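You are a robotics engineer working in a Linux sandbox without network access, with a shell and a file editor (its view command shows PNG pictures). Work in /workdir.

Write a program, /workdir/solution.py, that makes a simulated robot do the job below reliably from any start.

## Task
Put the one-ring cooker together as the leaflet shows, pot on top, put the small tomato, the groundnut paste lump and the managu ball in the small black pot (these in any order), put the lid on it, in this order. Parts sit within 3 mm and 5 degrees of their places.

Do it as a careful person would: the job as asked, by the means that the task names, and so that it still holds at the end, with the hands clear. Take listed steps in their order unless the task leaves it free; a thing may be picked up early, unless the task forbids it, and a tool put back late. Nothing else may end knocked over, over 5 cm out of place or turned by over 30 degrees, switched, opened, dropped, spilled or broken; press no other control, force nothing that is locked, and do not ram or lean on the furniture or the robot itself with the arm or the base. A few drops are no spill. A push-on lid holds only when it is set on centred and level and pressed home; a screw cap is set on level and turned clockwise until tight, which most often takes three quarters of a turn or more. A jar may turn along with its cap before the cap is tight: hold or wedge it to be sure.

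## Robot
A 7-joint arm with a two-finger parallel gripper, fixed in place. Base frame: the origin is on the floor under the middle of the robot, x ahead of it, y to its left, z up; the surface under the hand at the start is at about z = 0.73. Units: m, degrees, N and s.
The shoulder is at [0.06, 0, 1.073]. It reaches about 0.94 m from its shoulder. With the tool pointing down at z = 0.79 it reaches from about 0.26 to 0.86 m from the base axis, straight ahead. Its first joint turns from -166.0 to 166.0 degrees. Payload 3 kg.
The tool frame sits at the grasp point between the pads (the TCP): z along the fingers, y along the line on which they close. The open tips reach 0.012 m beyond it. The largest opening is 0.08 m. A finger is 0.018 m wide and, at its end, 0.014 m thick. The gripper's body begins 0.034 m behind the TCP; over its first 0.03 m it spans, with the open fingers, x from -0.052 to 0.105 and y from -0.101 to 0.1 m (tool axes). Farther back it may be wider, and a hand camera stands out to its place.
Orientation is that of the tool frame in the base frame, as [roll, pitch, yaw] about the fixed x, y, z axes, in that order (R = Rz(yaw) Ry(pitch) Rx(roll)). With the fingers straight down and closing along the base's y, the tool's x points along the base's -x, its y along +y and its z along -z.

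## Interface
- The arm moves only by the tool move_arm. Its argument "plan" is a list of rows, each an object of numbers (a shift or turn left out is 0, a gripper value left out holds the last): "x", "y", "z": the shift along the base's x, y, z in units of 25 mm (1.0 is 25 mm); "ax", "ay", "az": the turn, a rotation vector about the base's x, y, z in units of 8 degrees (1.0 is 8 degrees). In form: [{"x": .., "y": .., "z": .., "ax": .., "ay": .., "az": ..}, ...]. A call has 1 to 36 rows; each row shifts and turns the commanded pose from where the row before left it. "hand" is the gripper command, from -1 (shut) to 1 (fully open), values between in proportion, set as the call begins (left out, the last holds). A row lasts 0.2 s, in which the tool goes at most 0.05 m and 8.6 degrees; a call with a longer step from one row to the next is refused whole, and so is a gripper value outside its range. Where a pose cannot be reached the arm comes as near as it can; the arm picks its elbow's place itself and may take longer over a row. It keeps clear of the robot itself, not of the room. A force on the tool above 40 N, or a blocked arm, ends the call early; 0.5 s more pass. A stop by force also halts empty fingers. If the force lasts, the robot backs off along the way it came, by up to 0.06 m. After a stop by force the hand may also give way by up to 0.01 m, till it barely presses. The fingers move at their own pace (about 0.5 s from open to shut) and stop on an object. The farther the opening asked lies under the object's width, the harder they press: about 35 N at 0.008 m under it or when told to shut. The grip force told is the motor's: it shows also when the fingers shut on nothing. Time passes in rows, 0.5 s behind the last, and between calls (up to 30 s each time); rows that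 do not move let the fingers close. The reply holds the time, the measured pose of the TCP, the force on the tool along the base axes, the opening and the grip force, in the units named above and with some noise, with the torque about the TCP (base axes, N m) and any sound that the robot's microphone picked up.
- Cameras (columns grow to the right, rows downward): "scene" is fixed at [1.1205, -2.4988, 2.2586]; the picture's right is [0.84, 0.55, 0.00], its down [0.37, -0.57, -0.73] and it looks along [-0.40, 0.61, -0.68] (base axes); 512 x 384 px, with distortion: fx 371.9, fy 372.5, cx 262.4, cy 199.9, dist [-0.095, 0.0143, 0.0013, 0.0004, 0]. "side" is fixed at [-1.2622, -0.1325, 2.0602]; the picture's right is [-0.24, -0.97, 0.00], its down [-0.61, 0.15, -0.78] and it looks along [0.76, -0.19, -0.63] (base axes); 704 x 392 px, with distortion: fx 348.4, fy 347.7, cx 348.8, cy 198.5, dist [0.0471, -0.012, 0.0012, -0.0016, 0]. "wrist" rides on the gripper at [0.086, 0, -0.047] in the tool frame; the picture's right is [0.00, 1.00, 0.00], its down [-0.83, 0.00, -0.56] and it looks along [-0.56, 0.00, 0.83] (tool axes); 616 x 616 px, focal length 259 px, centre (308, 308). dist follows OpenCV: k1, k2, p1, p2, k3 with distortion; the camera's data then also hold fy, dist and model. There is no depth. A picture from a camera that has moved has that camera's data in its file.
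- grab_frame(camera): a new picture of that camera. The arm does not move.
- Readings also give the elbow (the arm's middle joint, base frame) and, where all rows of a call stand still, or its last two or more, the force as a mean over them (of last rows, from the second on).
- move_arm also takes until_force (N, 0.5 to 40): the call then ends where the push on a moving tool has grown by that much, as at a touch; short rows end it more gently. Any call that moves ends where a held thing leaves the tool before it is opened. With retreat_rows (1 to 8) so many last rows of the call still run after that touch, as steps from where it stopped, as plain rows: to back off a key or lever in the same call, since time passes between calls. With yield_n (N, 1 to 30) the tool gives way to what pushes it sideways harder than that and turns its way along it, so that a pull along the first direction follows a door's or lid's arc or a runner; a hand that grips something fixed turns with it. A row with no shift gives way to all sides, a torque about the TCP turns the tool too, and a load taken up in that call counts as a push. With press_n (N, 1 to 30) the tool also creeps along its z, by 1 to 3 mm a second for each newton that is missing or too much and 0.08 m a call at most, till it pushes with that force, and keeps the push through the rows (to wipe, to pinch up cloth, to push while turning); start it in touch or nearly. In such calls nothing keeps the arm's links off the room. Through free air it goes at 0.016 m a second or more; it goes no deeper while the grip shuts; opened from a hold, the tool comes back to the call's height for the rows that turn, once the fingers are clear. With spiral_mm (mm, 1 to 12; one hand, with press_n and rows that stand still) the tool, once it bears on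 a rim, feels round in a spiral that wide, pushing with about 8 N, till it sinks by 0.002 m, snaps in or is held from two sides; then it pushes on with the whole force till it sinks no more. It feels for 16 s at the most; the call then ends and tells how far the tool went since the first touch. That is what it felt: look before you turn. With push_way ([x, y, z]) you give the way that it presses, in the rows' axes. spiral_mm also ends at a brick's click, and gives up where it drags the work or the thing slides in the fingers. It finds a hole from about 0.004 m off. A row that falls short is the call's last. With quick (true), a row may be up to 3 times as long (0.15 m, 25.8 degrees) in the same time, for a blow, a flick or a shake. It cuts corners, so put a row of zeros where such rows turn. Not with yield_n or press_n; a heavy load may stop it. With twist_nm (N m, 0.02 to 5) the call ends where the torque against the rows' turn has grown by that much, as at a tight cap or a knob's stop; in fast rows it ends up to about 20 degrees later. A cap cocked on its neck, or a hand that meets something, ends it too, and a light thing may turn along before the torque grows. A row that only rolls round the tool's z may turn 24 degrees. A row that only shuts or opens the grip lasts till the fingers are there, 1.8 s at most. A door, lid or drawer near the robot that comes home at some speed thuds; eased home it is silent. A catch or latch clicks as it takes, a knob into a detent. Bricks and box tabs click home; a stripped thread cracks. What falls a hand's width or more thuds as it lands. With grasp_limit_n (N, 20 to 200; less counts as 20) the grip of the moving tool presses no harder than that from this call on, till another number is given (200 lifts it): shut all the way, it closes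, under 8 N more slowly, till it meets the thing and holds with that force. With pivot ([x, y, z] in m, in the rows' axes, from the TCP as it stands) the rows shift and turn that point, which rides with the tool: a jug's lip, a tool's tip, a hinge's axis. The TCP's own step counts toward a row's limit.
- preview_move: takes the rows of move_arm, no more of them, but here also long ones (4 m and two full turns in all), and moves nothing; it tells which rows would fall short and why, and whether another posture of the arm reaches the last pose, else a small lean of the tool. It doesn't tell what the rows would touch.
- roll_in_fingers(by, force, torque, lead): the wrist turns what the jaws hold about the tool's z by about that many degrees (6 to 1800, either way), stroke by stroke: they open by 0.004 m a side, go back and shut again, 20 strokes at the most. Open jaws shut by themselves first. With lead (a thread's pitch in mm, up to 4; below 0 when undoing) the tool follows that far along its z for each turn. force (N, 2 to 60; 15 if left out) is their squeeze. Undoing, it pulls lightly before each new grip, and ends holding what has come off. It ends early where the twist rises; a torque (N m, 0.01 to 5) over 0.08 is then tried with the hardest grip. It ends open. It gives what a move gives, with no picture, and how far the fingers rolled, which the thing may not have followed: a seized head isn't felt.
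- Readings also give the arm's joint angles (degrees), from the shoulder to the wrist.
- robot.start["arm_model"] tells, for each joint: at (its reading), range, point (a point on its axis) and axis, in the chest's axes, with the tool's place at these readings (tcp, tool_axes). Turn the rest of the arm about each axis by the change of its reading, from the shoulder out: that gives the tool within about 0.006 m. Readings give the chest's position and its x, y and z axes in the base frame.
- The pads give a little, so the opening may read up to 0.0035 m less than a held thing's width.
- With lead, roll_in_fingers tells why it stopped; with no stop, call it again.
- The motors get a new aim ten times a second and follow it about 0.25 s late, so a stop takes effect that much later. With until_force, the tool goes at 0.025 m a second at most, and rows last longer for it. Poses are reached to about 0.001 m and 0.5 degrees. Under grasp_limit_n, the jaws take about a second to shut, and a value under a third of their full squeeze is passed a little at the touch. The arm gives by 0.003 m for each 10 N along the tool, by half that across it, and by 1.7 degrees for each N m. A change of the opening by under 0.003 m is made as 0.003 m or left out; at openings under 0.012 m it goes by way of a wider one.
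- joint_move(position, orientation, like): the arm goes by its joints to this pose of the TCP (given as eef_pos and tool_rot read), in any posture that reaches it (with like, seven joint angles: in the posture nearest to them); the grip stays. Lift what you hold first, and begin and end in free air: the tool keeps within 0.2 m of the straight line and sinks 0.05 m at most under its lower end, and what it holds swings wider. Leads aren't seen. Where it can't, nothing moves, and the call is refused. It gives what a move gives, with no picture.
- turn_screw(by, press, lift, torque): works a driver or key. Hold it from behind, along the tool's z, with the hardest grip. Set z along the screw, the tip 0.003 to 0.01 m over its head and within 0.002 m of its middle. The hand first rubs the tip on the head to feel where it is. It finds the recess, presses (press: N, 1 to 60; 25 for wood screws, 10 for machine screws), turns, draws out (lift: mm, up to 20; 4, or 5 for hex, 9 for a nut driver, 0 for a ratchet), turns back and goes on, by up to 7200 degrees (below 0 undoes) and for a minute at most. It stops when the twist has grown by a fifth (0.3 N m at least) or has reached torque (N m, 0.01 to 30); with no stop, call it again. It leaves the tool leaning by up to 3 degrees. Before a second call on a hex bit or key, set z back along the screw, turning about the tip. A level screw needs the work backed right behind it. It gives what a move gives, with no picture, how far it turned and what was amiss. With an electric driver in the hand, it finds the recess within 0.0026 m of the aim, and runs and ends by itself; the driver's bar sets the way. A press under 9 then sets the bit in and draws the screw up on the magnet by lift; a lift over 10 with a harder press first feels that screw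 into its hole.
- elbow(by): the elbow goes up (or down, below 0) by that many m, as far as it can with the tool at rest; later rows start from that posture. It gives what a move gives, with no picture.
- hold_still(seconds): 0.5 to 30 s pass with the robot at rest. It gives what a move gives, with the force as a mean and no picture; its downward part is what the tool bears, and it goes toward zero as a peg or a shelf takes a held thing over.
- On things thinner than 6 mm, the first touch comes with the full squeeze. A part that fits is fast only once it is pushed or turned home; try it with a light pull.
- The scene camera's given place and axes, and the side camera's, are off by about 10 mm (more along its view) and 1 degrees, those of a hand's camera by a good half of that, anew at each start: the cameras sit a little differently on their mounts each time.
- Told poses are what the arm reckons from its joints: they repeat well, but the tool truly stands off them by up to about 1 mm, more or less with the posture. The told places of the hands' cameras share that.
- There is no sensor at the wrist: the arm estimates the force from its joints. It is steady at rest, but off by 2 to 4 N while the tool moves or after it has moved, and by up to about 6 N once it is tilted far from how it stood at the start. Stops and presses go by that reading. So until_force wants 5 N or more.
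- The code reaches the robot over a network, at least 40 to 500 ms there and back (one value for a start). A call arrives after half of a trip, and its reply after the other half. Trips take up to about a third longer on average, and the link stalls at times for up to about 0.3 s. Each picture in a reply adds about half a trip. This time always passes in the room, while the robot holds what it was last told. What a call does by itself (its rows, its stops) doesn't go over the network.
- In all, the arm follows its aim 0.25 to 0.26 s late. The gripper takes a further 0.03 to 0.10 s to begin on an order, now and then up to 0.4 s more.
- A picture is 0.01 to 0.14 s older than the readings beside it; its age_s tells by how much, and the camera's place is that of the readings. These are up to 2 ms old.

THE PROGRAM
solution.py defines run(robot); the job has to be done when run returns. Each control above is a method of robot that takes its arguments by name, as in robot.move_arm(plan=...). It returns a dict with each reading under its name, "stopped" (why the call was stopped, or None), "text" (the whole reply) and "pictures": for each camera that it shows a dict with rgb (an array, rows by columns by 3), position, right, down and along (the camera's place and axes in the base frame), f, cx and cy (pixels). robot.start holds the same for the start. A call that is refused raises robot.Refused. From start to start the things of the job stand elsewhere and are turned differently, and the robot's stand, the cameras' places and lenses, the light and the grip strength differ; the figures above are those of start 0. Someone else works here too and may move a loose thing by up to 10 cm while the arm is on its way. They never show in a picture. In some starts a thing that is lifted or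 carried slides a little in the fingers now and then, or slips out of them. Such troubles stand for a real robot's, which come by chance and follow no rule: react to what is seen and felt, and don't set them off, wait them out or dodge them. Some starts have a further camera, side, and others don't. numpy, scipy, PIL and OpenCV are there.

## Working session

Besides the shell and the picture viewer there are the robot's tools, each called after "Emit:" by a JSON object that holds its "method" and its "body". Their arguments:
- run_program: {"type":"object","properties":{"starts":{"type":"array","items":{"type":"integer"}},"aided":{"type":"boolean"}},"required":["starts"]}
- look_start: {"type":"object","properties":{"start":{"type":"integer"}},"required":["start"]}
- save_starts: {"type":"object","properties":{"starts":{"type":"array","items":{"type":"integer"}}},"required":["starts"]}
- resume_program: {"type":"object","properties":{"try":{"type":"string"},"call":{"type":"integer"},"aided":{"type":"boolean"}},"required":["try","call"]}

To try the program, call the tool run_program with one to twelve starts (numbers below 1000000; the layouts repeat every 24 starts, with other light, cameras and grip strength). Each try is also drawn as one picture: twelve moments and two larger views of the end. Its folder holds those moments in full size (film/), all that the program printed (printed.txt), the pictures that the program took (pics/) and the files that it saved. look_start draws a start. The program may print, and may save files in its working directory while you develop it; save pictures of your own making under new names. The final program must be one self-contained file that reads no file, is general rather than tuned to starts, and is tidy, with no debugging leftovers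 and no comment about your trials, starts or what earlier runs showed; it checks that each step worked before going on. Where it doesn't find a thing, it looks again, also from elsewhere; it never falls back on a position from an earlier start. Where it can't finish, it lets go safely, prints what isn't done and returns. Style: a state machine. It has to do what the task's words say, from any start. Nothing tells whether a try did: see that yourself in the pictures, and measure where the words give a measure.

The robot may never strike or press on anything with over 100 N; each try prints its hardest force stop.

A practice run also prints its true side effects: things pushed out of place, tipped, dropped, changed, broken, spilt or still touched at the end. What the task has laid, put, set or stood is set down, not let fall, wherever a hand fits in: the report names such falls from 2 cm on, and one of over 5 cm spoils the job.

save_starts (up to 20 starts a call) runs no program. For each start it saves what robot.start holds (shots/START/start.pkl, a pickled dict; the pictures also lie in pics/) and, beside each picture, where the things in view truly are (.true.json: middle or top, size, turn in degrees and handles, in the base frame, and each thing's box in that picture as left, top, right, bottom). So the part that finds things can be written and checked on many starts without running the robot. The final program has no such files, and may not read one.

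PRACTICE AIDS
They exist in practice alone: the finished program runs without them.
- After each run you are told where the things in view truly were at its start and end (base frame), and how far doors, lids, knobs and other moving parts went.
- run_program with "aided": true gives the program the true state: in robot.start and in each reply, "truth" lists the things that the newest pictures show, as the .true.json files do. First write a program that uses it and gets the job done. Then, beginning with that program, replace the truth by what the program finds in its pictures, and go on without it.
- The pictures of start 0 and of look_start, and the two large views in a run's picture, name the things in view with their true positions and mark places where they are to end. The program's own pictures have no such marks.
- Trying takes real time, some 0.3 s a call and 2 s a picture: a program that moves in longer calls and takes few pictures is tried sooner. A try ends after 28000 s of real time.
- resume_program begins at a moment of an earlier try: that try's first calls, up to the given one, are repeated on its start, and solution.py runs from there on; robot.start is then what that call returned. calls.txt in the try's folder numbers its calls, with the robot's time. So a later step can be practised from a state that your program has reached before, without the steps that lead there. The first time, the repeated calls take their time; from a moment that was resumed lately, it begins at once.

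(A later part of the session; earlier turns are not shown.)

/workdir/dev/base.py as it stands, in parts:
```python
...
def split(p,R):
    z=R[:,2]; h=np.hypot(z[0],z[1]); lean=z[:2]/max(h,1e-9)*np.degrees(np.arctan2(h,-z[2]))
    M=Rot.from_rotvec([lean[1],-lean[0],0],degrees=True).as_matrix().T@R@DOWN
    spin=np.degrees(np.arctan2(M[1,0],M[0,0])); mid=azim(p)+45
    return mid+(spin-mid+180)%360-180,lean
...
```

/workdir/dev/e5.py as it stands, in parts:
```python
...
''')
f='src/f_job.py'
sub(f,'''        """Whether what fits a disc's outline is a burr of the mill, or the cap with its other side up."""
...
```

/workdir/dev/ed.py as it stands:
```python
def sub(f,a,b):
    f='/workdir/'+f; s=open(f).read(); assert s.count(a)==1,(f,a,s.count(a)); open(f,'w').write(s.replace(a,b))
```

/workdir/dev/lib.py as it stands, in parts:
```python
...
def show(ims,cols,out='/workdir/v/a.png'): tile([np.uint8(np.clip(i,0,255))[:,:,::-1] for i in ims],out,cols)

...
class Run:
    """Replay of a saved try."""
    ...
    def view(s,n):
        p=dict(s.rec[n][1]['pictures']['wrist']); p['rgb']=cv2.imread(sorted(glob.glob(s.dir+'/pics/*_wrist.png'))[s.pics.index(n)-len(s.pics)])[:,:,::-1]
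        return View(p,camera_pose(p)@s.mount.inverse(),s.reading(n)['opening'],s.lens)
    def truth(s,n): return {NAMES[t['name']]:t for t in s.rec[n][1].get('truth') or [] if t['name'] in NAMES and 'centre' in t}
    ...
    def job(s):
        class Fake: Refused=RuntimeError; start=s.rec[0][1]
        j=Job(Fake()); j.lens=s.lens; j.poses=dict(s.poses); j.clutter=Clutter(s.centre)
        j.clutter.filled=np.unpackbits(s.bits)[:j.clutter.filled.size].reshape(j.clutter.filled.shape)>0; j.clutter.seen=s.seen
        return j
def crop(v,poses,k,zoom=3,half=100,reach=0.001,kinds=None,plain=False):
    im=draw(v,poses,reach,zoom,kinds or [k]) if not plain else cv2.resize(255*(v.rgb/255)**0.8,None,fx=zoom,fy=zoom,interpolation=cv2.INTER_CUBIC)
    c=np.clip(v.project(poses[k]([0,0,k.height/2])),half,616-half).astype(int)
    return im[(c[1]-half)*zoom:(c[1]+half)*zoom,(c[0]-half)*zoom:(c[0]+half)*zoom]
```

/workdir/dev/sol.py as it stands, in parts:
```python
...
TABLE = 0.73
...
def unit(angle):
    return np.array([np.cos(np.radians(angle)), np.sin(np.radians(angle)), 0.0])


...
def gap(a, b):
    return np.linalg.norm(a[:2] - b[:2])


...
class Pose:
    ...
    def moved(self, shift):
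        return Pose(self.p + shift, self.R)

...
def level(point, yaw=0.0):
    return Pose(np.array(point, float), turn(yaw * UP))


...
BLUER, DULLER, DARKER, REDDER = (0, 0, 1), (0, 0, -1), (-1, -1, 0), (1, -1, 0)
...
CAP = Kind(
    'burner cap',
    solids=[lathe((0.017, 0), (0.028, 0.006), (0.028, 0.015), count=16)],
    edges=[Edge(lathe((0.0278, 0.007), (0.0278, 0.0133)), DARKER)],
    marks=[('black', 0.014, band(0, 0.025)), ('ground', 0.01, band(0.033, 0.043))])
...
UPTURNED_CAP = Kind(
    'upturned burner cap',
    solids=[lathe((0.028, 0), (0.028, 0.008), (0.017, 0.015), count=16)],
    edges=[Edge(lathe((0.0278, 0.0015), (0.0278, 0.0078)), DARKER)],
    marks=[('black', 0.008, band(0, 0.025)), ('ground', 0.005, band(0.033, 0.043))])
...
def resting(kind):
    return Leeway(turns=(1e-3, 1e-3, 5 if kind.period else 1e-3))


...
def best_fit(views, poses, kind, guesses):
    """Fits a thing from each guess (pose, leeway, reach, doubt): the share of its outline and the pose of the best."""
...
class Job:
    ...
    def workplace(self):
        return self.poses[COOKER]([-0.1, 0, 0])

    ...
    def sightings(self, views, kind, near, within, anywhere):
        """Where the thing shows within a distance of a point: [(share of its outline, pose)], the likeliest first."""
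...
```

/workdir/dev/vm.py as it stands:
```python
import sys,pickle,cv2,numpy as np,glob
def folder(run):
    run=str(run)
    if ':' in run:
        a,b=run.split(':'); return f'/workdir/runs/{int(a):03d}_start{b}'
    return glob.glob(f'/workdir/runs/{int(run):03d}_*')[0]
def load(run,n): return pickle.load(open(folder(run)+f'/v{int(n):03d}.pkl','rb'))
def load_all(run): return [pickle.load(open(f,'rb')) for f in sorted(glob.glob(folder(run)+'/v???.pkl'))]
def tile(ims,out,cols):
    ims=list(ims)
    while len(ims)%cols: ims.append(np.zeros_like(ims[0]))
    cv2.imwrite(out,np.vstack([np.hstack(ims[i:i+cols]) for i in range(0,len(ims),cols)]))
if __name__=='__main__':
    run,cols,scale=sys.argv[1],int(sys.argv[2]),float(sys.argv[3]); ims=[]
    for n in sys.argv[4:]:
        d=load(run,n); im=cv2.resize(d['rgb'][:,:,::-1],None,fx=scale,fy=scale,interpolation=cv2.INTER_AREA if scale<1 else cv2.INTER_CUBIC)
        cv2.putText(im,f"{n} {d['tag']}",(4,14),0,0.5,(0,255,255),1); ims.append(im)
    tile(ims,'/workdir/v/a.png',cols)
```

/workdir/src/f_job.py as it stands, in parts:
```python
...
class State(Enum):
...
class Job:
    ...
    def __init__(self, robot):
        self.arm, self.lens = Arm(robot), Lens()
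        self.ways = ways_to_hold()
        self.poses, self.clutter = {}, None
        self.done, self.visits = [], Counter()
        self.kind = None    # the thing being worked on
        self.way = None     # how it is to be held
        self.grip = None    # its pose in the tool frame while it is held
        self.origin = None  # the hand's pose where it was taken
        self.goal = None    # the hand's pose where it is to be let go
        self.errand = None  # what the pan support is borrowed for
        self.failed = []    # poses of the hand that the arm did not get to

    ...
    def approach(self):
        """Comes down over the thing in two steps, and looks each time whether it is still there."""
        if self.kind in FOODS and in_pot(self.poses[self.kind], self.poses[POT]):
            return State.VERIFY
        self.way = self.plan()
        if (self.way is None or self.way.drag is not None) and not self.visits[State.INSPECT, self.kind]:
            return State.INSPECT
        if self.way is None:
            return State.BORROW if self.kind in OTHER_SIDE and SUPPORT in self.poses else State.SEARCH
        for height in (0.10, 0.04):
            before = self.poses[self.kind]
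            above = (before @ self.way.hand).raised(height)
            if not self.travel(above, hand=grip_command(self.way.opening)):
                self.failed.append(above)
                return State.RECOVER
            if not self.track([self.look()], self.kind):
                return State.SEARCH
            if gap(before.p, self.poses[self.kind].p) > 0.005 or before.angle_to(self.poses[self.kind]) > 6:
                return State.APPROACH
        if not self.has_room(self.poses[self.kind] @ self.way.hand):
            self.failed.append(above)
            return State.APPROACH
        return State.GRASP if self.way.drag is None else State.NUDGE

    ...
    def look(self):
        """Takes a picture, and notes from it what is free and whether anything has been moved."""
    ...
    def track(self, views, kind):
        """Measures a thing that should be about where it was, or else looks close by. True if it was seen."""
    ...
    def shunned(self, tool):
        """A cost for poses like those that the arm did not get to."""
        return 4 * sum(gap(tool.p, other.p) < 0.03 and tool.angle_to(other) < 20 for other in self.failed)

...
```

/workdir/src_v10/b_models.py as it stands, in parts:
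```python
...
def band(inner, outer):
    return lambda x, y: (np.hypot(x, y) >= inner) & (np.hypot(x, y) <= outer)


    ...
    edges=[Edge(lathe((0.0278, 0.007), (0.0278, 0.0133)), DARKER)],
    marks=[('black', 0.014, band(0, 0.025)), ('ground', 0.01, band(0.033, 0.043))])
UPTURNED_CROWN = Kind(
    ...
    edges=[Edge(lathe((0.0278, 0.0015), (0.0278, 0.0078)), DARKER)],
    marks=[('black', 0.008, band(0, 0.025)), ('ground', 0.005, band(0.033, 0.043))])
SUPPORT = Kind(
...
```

Emit:
{"method": "run_program", "body": {"starts": [1030], "aided": true}}

```text
start 1030: the program ran to its end; ended at 291 s after 134 calls; force stops 0; side effects: none; picture: runs/111_start1030/film.png
truly, at the start (base frame, m): burner crown middle [0.802, 0.169, 0.74], turned 13.0 degrees; little burner cap middle [0.876, 0.263, 0.737], turned -110.0 degrees; square pan support middle [0.539, 0.237, 0.753], turned -143.0 degrees; small black pot middle [0.51, -0.288, 0.769], turned 151.0 degrees; small tomato middle [0.523, 0.063, 0.757], turned 20.0 degrees; pot top [0.51, -0.288, 0.734], turned 151.0 degrees; groundnut paste lump middle [0.523, -0.097, 0.755], turned -90.0 degrees; managu ball middle [0.523, -0.016, 0.758], turned -90.0 degrees; steel pot lid middle [0.776, -0.258, 0.75], turned -103.0 degrees; prep board middle [0.523, -0.017, 0.734], turned -90.0 degrees; one-ring cooker middle [0.748, -0.02, 0.769], turned -90.0 degrees
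truly, at the end (base frame, m): burner crown middle [0.75, -0.02, 0.802], turned -44.0 degrees; little burner cap middle [0.876, 0.263, 0.737], turned -110.0 degrees; square pan support middle [0.539, 0.237, 0.753], turned -143.0 degrees; small black pot middle [0.51, -0.288, 0.769], turned 151.0 degrees; small tomato middle [0.523, 0.063, 0.757], turned 20.0 degrees; pot top [0.51, -0.288, 0.734], turned 151.0 degrees; groundnut paste lump middle [0.523, -0.097, 0.755], turned -90.0 degrees; managu ball middle [0.523, -0.016, 0.758], turned -90.0 degrees; steel pot lid middle [0.776, -0.258, 0.75], turned -103.0 degrees; prep board middle [0.523, -0.017, 0.734], turned -90.0 degrees
done 1 calls 134 {'APPROACH:burner cap': 9, 'SEARCH:burner cap': 9}
```

```bash
cd /workdir && sed -n 18,45p runs/111_start1030/log.txt | cut -c1-180; grep -n "choose burner cap" runs/111_start1030/log.txt; sed -n '/choose burner cap/,+48p' runs/111_start1030/log.txt | cut -c1-190
```

```text
  #17 PIC
  #18 34.6s n28  [0.7504, 0.0327, 0.9476] s-85 p-0.1 r-0.4 w0.08 g0.0 F[-2.7, -0.8, 0.0]   el-29 
  #19 PIC
   locate burner crown True [0.8019, 0.1699, 0.73] y0.0 t0.0 0.99/313 c0.79 err[-0.1, 0.9, 0.5] dy2.0 tt0
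   locate burner cap True [0.8753, 0.2634, 0.73] y-0.0 t0.0 0.97/146 c0.95 err[-0.7, 0.4, 0.5] dy5.0 tt0
   locate pan support True [0.5394, 0.238, 0.73] y37.2 t0.0 0.91/1264 c0.72 err[0.4, 1.0, -0.0] dy0.2 tt0
   locate pot True [0.5097, -0.2877, 0.73] y151.3 t0.0 0.78/631 c0.76 err[-0.3, 0.3, -0.0] dy0.3 tt0
   locate managu ball True [0.5228, -0.0151, 0.738] y0.0 t0.0 0.99/220 c0.84 err[-0.2, 0.9, -2.1] dy0.0 tt0
   locate tomato True [0.5224, 0.0633, 0.738] y-0.0 t0.0 0.96/232 c0.82 err[-0.6, 0.3, 0.2] dy-5.0 tt0
   locate groundnut paste True [0.5228, -0.0962, 0.738] y0.0 t0.0 1.00/221 c0.95 err[-0.2, 0.8, -0.5] dy0.0 tt0
   locate lid True [0.776, -0.257, 0.73] y-0.0 t0.0 0.98/570 c0.82 err[-0.0, 1.0, -0.5] dy-2.0 tt0
== survey  -> CHOOSE cpu8.4
bias [-0.33  0.94  0.  ] [-0.2  -0.03  0.2 ]
mount [ -3.07  -1.31 -11.81] [0.27 0.22 0.81]
    cooker [0.7498, -0.0192, 0.73] y-0.0 t0.0 err[-0.2, 0.8, 0.0] dy-0.0 tt0
    burner crown [0.8019, 0.1699, 0.73] y0.0 t0.0 err[-0.1, 0.9, 0.5] dy2.0 tt0
    burner cap [0.8753, 0.2635, 0.73] y-0.0 t0.0 err[-0.7, 0.5, 0.5] dy5.0 tt0
    pan support [0.5394, 0.2379, 0.73] y37.1 t0.0 err[0.4, 0.9, 0.0] dy0.1 tt0
    pot [0.5097, -0.288, 0.73] y151.2 t0.0 err[-0.3, 0.0, -0.0] dy0.2 tt0
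    managu ball [0.5228, -0.0151, 0.738] y0.0 t0.0 err[-0.2, 0.9, -2.1] dy0.0 tt0
    tomato [0.5224, 0.0633, 0.738] y-0.0 t0.0 err[-0.6, 0.3, 0.2] dy-5.0 tt0
    groundnut paste [0.5228, -0.0962, 0.738] y0.0 t0.0 err[-0.2, 0.8, -0.5] dy0.0 tt0
    lid [0.7759, -0.2571, 0.73] y-0.0 t0.0 err[-0.1, 0.9, -0.5] dy-2.0 tt0
== choose burner crown -> APPROACH cpu0.0
   plan ([13.079, 0.761, 0.754, 110.0, 29.0, 3.0], 0.0, None) cpu1.0
  #20 51.3s n34 {'hand': 0.85} [0.8009, 0.172, 0.8542] s97 p28.9 r3.2 w0.074 g0.0 F[0.5, -1.7, 0.1]    
  #21 52.4s n0 {'by': 0.2} [0.8012, 0.1719, 0.8544] s97 p28.9 r3.2 w0.074 g0.0 F[0.9, 0.5, -0.5]   el-13 
  #22 PIC
83:== choose burner cap -> APPROACH cpu0.0
== choose burner cap -> APPROACH cpu0.0
   plan ([18.001, 0.854, 0.75, 170.0, 36.0, -0.0], 0.33, None) cpu0.4
  #45 100.9s n34 {'hand': 0.8} [0.8728, 0.2631, 0.8921] s152 p36.0 r0.2 w0.0718 g0.0 F[1.4, -1.2, -1.6]    
  #46 102.5s n5  [0.8728, 0.2627, 0.8498] s152 p36.0 r0.2 w0.0718 g0.0 F[0.8, 0.2, -0.2]    
  #47 PIC
   locate burner cap False
   track burner cap True [0.876, 0.2628, 0.73] y-0.0 t0.0 0.65/89 c0.97 err[-0.0, -0.2, 0.5] dy5.0 tt0
  #48 104.7s n6 {'hand': 0.8} [0.873, 0.2624, 0.7899] s152 p36.1 r-0.3 w0.0718 g0.0 F[0.8, -0.2, -2.5]    
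  #49 PIC
   locate burner cap False
   track burner cap False [0.876, 0.2628, 0.73] y-0.0 t0.0 0.57/89 c0.99 err[-0.0, -0.2, 0.5] dy5.0 tt0
== approach burner cap -> SEARCH cpu0.9
  #50 107.8s n10  [0.8502, 0.2676, 1.0059] s149 p30.1 r-0.2 w0.0718 g0.0 F[1.5, -0.5, -2.7]    
  #51 PIC
  #52 114.4s n28  [0.7813, 0.2307, 0.9864] s0 p-0.2 r0.1 w0.0718 g0.0 F[-0.6, 0.2, 1.1]    
  #53 PIC
  #54 118.4s n15  [0.7718, 0.1275, 0.9859] s83 p-0.0 r0.1 w0.0718 g0.0 F[1.1, 0.8, -0.1]    
  #55 PIC
   locate burner cap True [0.8753, 0.2631, 0.73] y-0.0 t0.0 0.92/145 c0.97 err[-0.7, 0.1, 0.5] dy5.0 tt0
== search burner cap -> APPROACH cpu1.0
   plan ([17.975, 0.854, 0.75, 170.0, 36.0, -0.0], 0.32, None) cpu0.4
  #56 124.1s n20 {'hand': 0.8} [0.8722, 0.263, 0.849] s152 p35.9 r-0.2 w0.0718 g0.0 F[0.4, 0.0, -2.1]    
  #57 PIC
   locate burner cap False
   track burner cap True [0.8757, 0.2627, 0.73] y-0.0 t0.0 0.72/89 c0.98 err[-0.3, -0.3, 0.5] dy5.0 tt0
  #58 126.3s n6 {'hand': 0.8} [0.8729, 0.2628, 0.7907] s152 p35.9 r-0.1 w0.0718 g0.1 F[1.9, -0.7, -1.3]    
  #59 PIC
   locate burner cap False
   track burner cap False [0.8757, 0.2627, 0.73] y-0.0 t0.0 0.54/89 c0.99 err[-0.3, -0.3, 0.5] dy5.0 tt0
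== approach burner cap -> SEARCH cpu0.9
  #60 129.4s n10  [0.8503, 0.2667, 1.005] s149 p30.2 r0.1 w0.0718 g0.1 F[0.7, -0.6, -1.2]    
  #61 PIC
  #62 136.3s n29  [0.7807, 0.2308, 0.9852] s0 p0.2 r-0.2 w0.0718 g0.0 F[-0.7, 1.6, 0.6]    
  #63 PIC
  #64 140.3s n15  [0.7713, 0.1273, 0.9863] s83 p-0.1 r0.0 w0.0718 g0.2 F[-2.0, 0.7, -0.1]    
  #65 PIC
   locate burner cap True [0.8755, 0.2633, 0.73] y-0.0 t0.0 0.93/146 c0.97 err[-0.5, 0.3, 0.5] dy5.0 tt0
== search burner cap -> APPROACH cpu1.0
   plan ([17.989, 0.854, 0.75, 170.0, 36.0, -0.0], 0.34, None) cpu0.4
  #66 145.9s n20 {'hand': 0.8} [0.8726, 0.2623, 0.8503] s152 p35.7 r-0.1 w0.0718 g0.0 F[-0.2, 0.0, -2.0]    
  #67 PIC
   locate burner cap False
   track burner cap True [0.8757, 0.2628, 0.73] y-0.0 t0.0 0.65/89 c0.97 err[-0.3, -0.2, 0.5] dy5.0 tt0
  #68 148.3s n7 {'hand': 0.8} [0.8736, 0.2629, 0.7899] s152 p36.2 r-0.3 w0.0718 g0.1 F[0.8, -1.2, -2.4]    
  #69 PIC
   locate burner cap False
   track burner cap False [0.8757, 0.2628, 0.73] y-0.0 t0.0 0.51/90 c0.99 err[-0.3, -0.2, 0.5] dy5.0 tt0
== approach burner cap -> SEARCH cpu0.9
  #70 151.5s n10  [0.8497, 0.2671, 1.0052] s149 p30.3 r-0.1 w0.0718 g0.0 F[0.8, 0.6, -2.7]    
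```

```bash
cd /workdir/dev && cat > t_c.py <<'E'
from lib import *
r=Run('111:1030'); P=dict(r.poses); P[CAP]=level([0.876,0.2628,TABLE])
ims=[]
for n in (47,49,59):
    v=r.view(n); ims+= [crop(v,P,CAP,3,66,plain=True)]
for n in (47,49,59):
    v=r.view(n); ims+= [crop(v,P,CAP,3,66)]
show(ims,3)
E
python3 t_c.py
```

```text
(no output)
```

View /workdir/v/a.png

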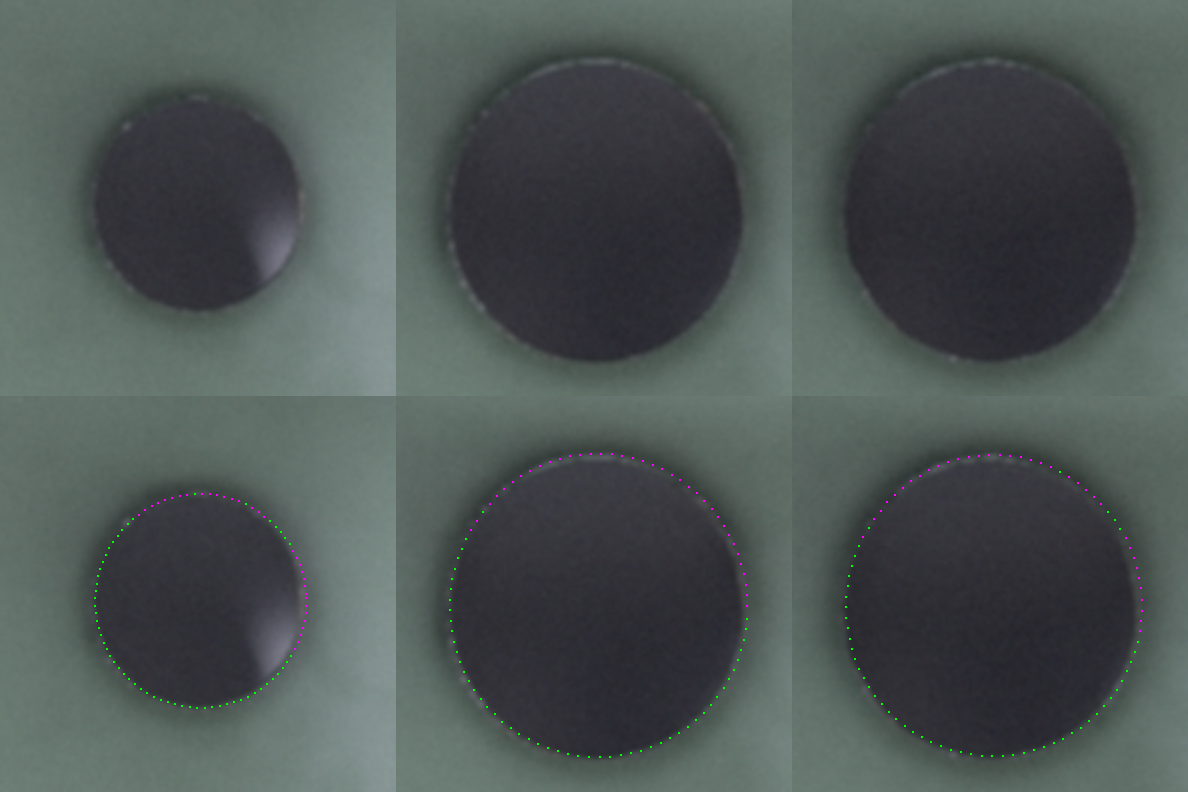

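```bash
cd /workdir && cat > dev/t_stat.py <<'E'
import re,glob,numpy as np,collections
D=collections.defaultdict(list)
for f in sorted(glob.glob('/workdir/runs/*/log.txt')):
    n=int(f.split('/')[3][:3])
    if n not in (57,67,73,84,97,98,108,111) and n<112: continue
    for l in open(f):
        m=re.match(r'\s+track (.+?) (True|False) .*? (\d\.\d\d)/(\d+) c(\S+) err\[(.*?)\]',l)
        if m:
            e=np.linalg.norm([float(x) for x in m[6].split(',')][:2])
            D[m[1]].append((m[2]=='True',float(m[3]),int(m[4]),float(m[5]),e,f.split('/')[3]))
for k,v in D.items():
    ok=[x for x in v if x[4]<3]
    print(k,len(v),'share pct 0/1/5/25/50',np.percentile([x[1] for x in ok],[0,1,5,25,50]).round(2),'colour',np.percentile([x[3] for x in ok],[0,1,5,25,50]).round(2))
    print('    missed:',[(x[1],x[3],x[5]) for x in ok if not x[0]][:14])
    print('    low:',[(x[1],x[3],x[5]) for x in ok if x[0] and x[1]<0.68][:14])
    print('    off:',[(x[0],x[1],x[3],round(float(x[4]),1),x[5]) for x in v if x[4]>=3][:14])
E
python3 dev/t_stat.py
```

```text
burner crown 291 share pct 0/1/5/25/50 [0.81 0.85 0.9  0.94 0.97] colour [0.42 0.53 0.59 0.73 0.8 ]
    missed: []
    low: []
    off: [(False, 0.06, 0.0, 89.6, '098_start183')]
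cooker 18 share pct 0/1/5/25/50 [0.   0.09 0.43 0.71 0.78] colour [0.   0.05 0.27 0.62 0.64]
    missed: [(0.0, 0.0, '057_start120')]
    low: [(0.57, 0.36, '097_start175')]
    off: [(False, 0.0, 0.0, 29.7, '057_start122'), (False, 0.0, 0.0, 29.7, '057_start122')]
burner cap 328 share pct 0/1/5/25/50 [0.51 0.54 0.63 0.8  0.9 ] colour [0.8  0.82 0.89 0.97 0.98]
    missed: [(0.58, 0.99, '067_start132'), (0.61, 0.99, '084_start156'), (0.57, 0.99, '084_start156'), (0.66, 0.98, '097_start166'), (0.65, 0.98, '098_start180'), (0.57, 0.99, '111_start1030'), (0.54, 0.99, '111_start1030'), (0.51, 0.99, '111_start1030'), (0.57, 0.99, '111_start1030'), (0.61, 0.99, '111_start1030'), (0.6, 0.99, '111_start1030'), (0.56, 0.99, '111_start1030'), (0.53, 0.99, '111_start1030'), (0.54, 0.99, '111_start1030')]
    low: [(0.67, 0.99, '067_start132'), (0.66, 0.97, '067_start138'), (0.62, 0.99, '067_start142'), (0.63, 0.99, '067_start142'), (0.63, 0.98, '073_start146'), (0.63, 0.99, '084_start156'), (0.67, 0.98, '084_start166'), (0.61, 0.99, '097_start156'), (0.64, 0.98, '098_start180'), (0.65, 0.98, '098_start182'), (0.65, 0.97, '111_start1030'), (0.65, 0.97, '111_start1030'), (0.63, 0.98, '111_start1030'), (0.65, 0.98, '111_start1030')]
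    off: [(False, 0.0, 0.02, 73.7, '057_start124'), (True, 0.93, 0.97, 3.0, '067_start135'), (True, 0.89, 0.94, 3.5, '067_start141'), (True, 0.82, 0.88, 4.5, '067_start141'), (True, 0.89, 0.98, 3.4, '067_start141'), (True, 0.82, 0.98, 3.2, '067_start141'), (False, 0.01, 0.04, 53.5, '073_start147'), (False, 0.06, 0.05, 60.3, '084_start153'), (True, 0.66, 0.96, 9.3, '084_start155'), (False, 0.07, 0.02, 99.3, '097_start176'), (False, 0.01, 0.04, 80.5, '108_start192')]
pan support 260 share pct 0/1/5/25/50 [0.71 0.77 0.8  0.86 0.96] colour [0.79 0.81 0.82 0.89 0.92]
    missed: []
    low: []
    off: []
pot 257 share pct 0/1/5/25/50 [0.66 0.73 0.79 0.86 0.92] colour [0.58 0.64 0.78 0.87 0.9 ]
    missed: []
    low: [(0.66, 0.79, '097_start177')]
    off: [(False, 0.03, 0.28, 100.0, '057_start129')]
managu ball 227 share pct 0/1/5/25/50 [0.43 0.47 0.8  0.95 0.98] colour [0.51 0.59 0.68 0.79 0.83]
    missed: [(0.46, 0.85, '084_start155'), (0.43, 0.83, '084_start155')]
    low: [(0.46, 0.84, '084_start155'), (0.61, 0.83, '084_start155'), (0.61, 0.83, '084_start155'), (0.53, 0.86, '084_start155')]
    off: [(True, 0.63, 0.81, 3.2, '057_start127'), (True, 1.0, 0.9, 3.4, '067_start135'), (True, 1.0, 0.77, 3.0, '073_start150'), (True, 0.79, 0.85, 3.1, '084_start155'), (True, 0.48, 0.91, 7.9, '084_start155'), (True, 0.77, 0.75, 3.2, '084_start155'), (True, 0.79, 0.84, 3.2, '084_start155'), (True, 0.46, 0.88, 8.1, '084_start155'), (True, 0.75, 0.75, 3.2, '084_start155'), (True, 0.75, 0.84, 3.0, '084_start155'), (False, 0.38, 0.79, 3.0, '084_start155')]
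tomato 183 share pct 0/1/5/25/50 [0.77 0.95 0.98 0.98 1.  ] colour [0.73 0.73 0.75 0.78 0.8 ]
    missed: []
    low: []
    off: []
groundnut paste 193 share pct 0/1/5/25/50 [0.87 0.91 1.   1.   1.  ] colour [0.31 0.36 0.58 0.8  0.89]
    missed: []
    low: []
    off: [(True, 0.97, 0.86, 3.3, '057_start131')]
lid 253 share pct 0/1/5/25/50 [0.79 0.84 0.87 0.92 0.97] colour [0.61 0.62 0.7  0.81 0.88]
    missed: []
    low: []
    off: []
```

```bash
cd /workdir && diff -rq src src_v10; cd dev && cat > t_c2.py <<'E'
from lib import *
import re
cases=[]
for name in ['111:1030','67:132','84:156','97:166','98:180','67:142','73:146','97:156','98:182','108:191','108:194','108:198','108:221']:
    r=Run(name); last=None; n_=0
    for l in open(r.dir+'/log.txt'):
        m=re.match(r'\s+#(\d+) PIC',l)
        if m: last=int(m[1])
        m=re.match(r'\s+track burner cap \w+ \[(.*?)\]',l)
        if m and n_<3:
            p=[float(x) for x in m[1].split(',')]
            if p[2]<0.735 and CAP in r.truth(last):
                n_+=1; cases.append((name,last,r.view(last),level([*p[:2],TABLE]),np.array(r.truth(last)[CAP]['centre'])+r.bias))
for label,rough,contrast in [('now',0.0003,DARKER),('r.45',0.00045,DARKER),('r.6',0.0006,DARKER)]:
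    CAP.roughness=rough; CAP.edges[0].contrast=contrast; S=[];E=[];W=[]
    for name,n,v,p,t in cases:
        s,q=best_fit([v],{CAP:p},CAP,[(p,resting(CAP),0.006,0)]); S.append(s); E.append(gap(q.p,t)*1000)
        for d in (0.012,0.02):
            o=p.moved(d*unit(40*n)); s,w=best_fit([v],{CAP:o},CAP,[(o,resting(CAP),0.006,0)])
            if gap(w.p,q.p)>0.002: W.append(s)
    print(label,len(S),'share',np.percentile(S,[0,10,50]).round(2),'err mm',np.percentile(E,[50,90,100]).round(2),'wrong fits',len(W),np.percentile(W,[50,100]).round(2))
E
python3 t_c2.py
```

```text
now 33 share [0.56 0.6  0.77] err mm [0.94 1.26 1.52] wrong fits 57 [0.43 0.59]
r.45 33 share [0.67 0.69 0.82] err mm [0.94 1.25 1.48] wrong fits 57 [0.49 0.62]
r.6 33 share [0.75 0.78 0.88] err mm [0.92 1.24 1.49] wrong fits 57 [0.55 0.76]
```

```bash
cd /workdir/dev && cat > t_c3.py <<'E'
from lib import *
names=[f'108:{s}' for s in (191,192,193,194,195,196,197,198,199,220,221,222)]+[f'98:{s}' for s in range(179,191)]
for name in names:
    r=Run(name); j=r.job(); V=[r.view(n) for n in r.pics[1:7]]
    truth=j.poses.pop(CAP,None); j.kind=CAP; o=[]
    for rough in (0.0003,0.00045):
        CAP.roughness=UPTURNED_CAP.roughness=rough
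        for k in (CAP,UPTURNED_CAP):
            s=j.sightings(V,k,j.workplace(),0.6,True)
            good=[round(float(a),2) for a,p in s if truth and gap(p.p,truth.p)<0.01 and k is CAP]
            bad=[(round(float(a),2),np.round(p.p,2).tolist()) for a,p in s if not(truth and gap(p.p,truth.p)<0.01 and k is CAP)]
            o.append((good[:1],bad) if k is CAP else bad)
    print(name,*o,flush=True)
E
timeout 560 python3 t_c3.py
```

```text
108:191 ([1.0], []) [] ([1.0], []) []
108:192 ([0.93], []) [] ([0.94], []) []
108:193 ([0.96], []) [] ([0.96], []) []
108:194 ([1.0], []) [] ([1.0], []) []
108:195 ([0.94], []) [] ([0.94], []) []
108:196 ([0.97], []) [] ([0.98], []) []
108:197 ([1.0], []) [] ([1.0], []) []
108:198 ([1.0], []) [] ([1.0], []) []
108:199 ([0.97], []) [] ([0.98], []) []
108:220 ([1.0], []) [] ([1.0], []) []
108:221 ([1.0], []) [] ([1.0], []) []
108:222 ([1.0], []) [] ([1.0], []) []
98:179 ([1.0], []) [] ([1.0], []) []
98:180 ([0.99], []) [] ([0.99], []) []
98:181 ([0.98], []) [] ([0.99], []) []
98:182 ([0.99], []) [] ([1.0], []) []
98:183 ([1.0], []) [] ([1.0], []) []
98:184 ([1.0], []) [] ([1.0], []) []
98:185 ([0.99], []) [] ([0.99], []) []
98:186 ([1.0], []) [] ([1.0], []) []
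98:187 ([0.99], []) [] ([0.99], []) []
98:188 ([1.0], []) [] ([1.0], []) []
98:189 ([1.0], []) [] ([1.0], []) []
98:190 ([1.0], []) [] ([1.0], []) []
```

```bash
cd /workdir/dev && python3 - <<'E'
from ed import sub
sub('src/b_models.py',"""    marks=[('black', 0.014, band(0, 0.025)), ('ground', 0.01, band(0.033, 0.043))])""",
"""    marks=[('black', 0.014, band(0, 0.025)), ('ground', 0.01, band(0.033, 0.043))], roughness=0.00045)""")
sub('src/b_models.py',"""    marks=[('black', 0.008, band(0, 0.025)), ('ground', 0.005, band(0.033, 0.043))])""",
"""    marks=[('black', 0.008, band(0, 0.025)), ('ground', 0.005, band(0.033, 0.043))], roughness=0.00045)""")
sub('src/f_job.py',"""            if not self.track([self.look()], self.kind):
                return State.SEARCH
""","""            if not self.track([self.look()], self.kind):
                self.failed.append(above)
                return State.SEARCH
""")
sub('src/f_job.py',"# poses of the hand that the arm did not get to","# poses of the hand that have led nowhere")
sub('src/f_job.py','"""A cost for poses like those that the arm did not get to."""','"""A cost for poses like those that have led nowhere."""')
E
cd .. && cp -r src src_v11 && python3 dev/build.py
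```

```text
(no output)
```

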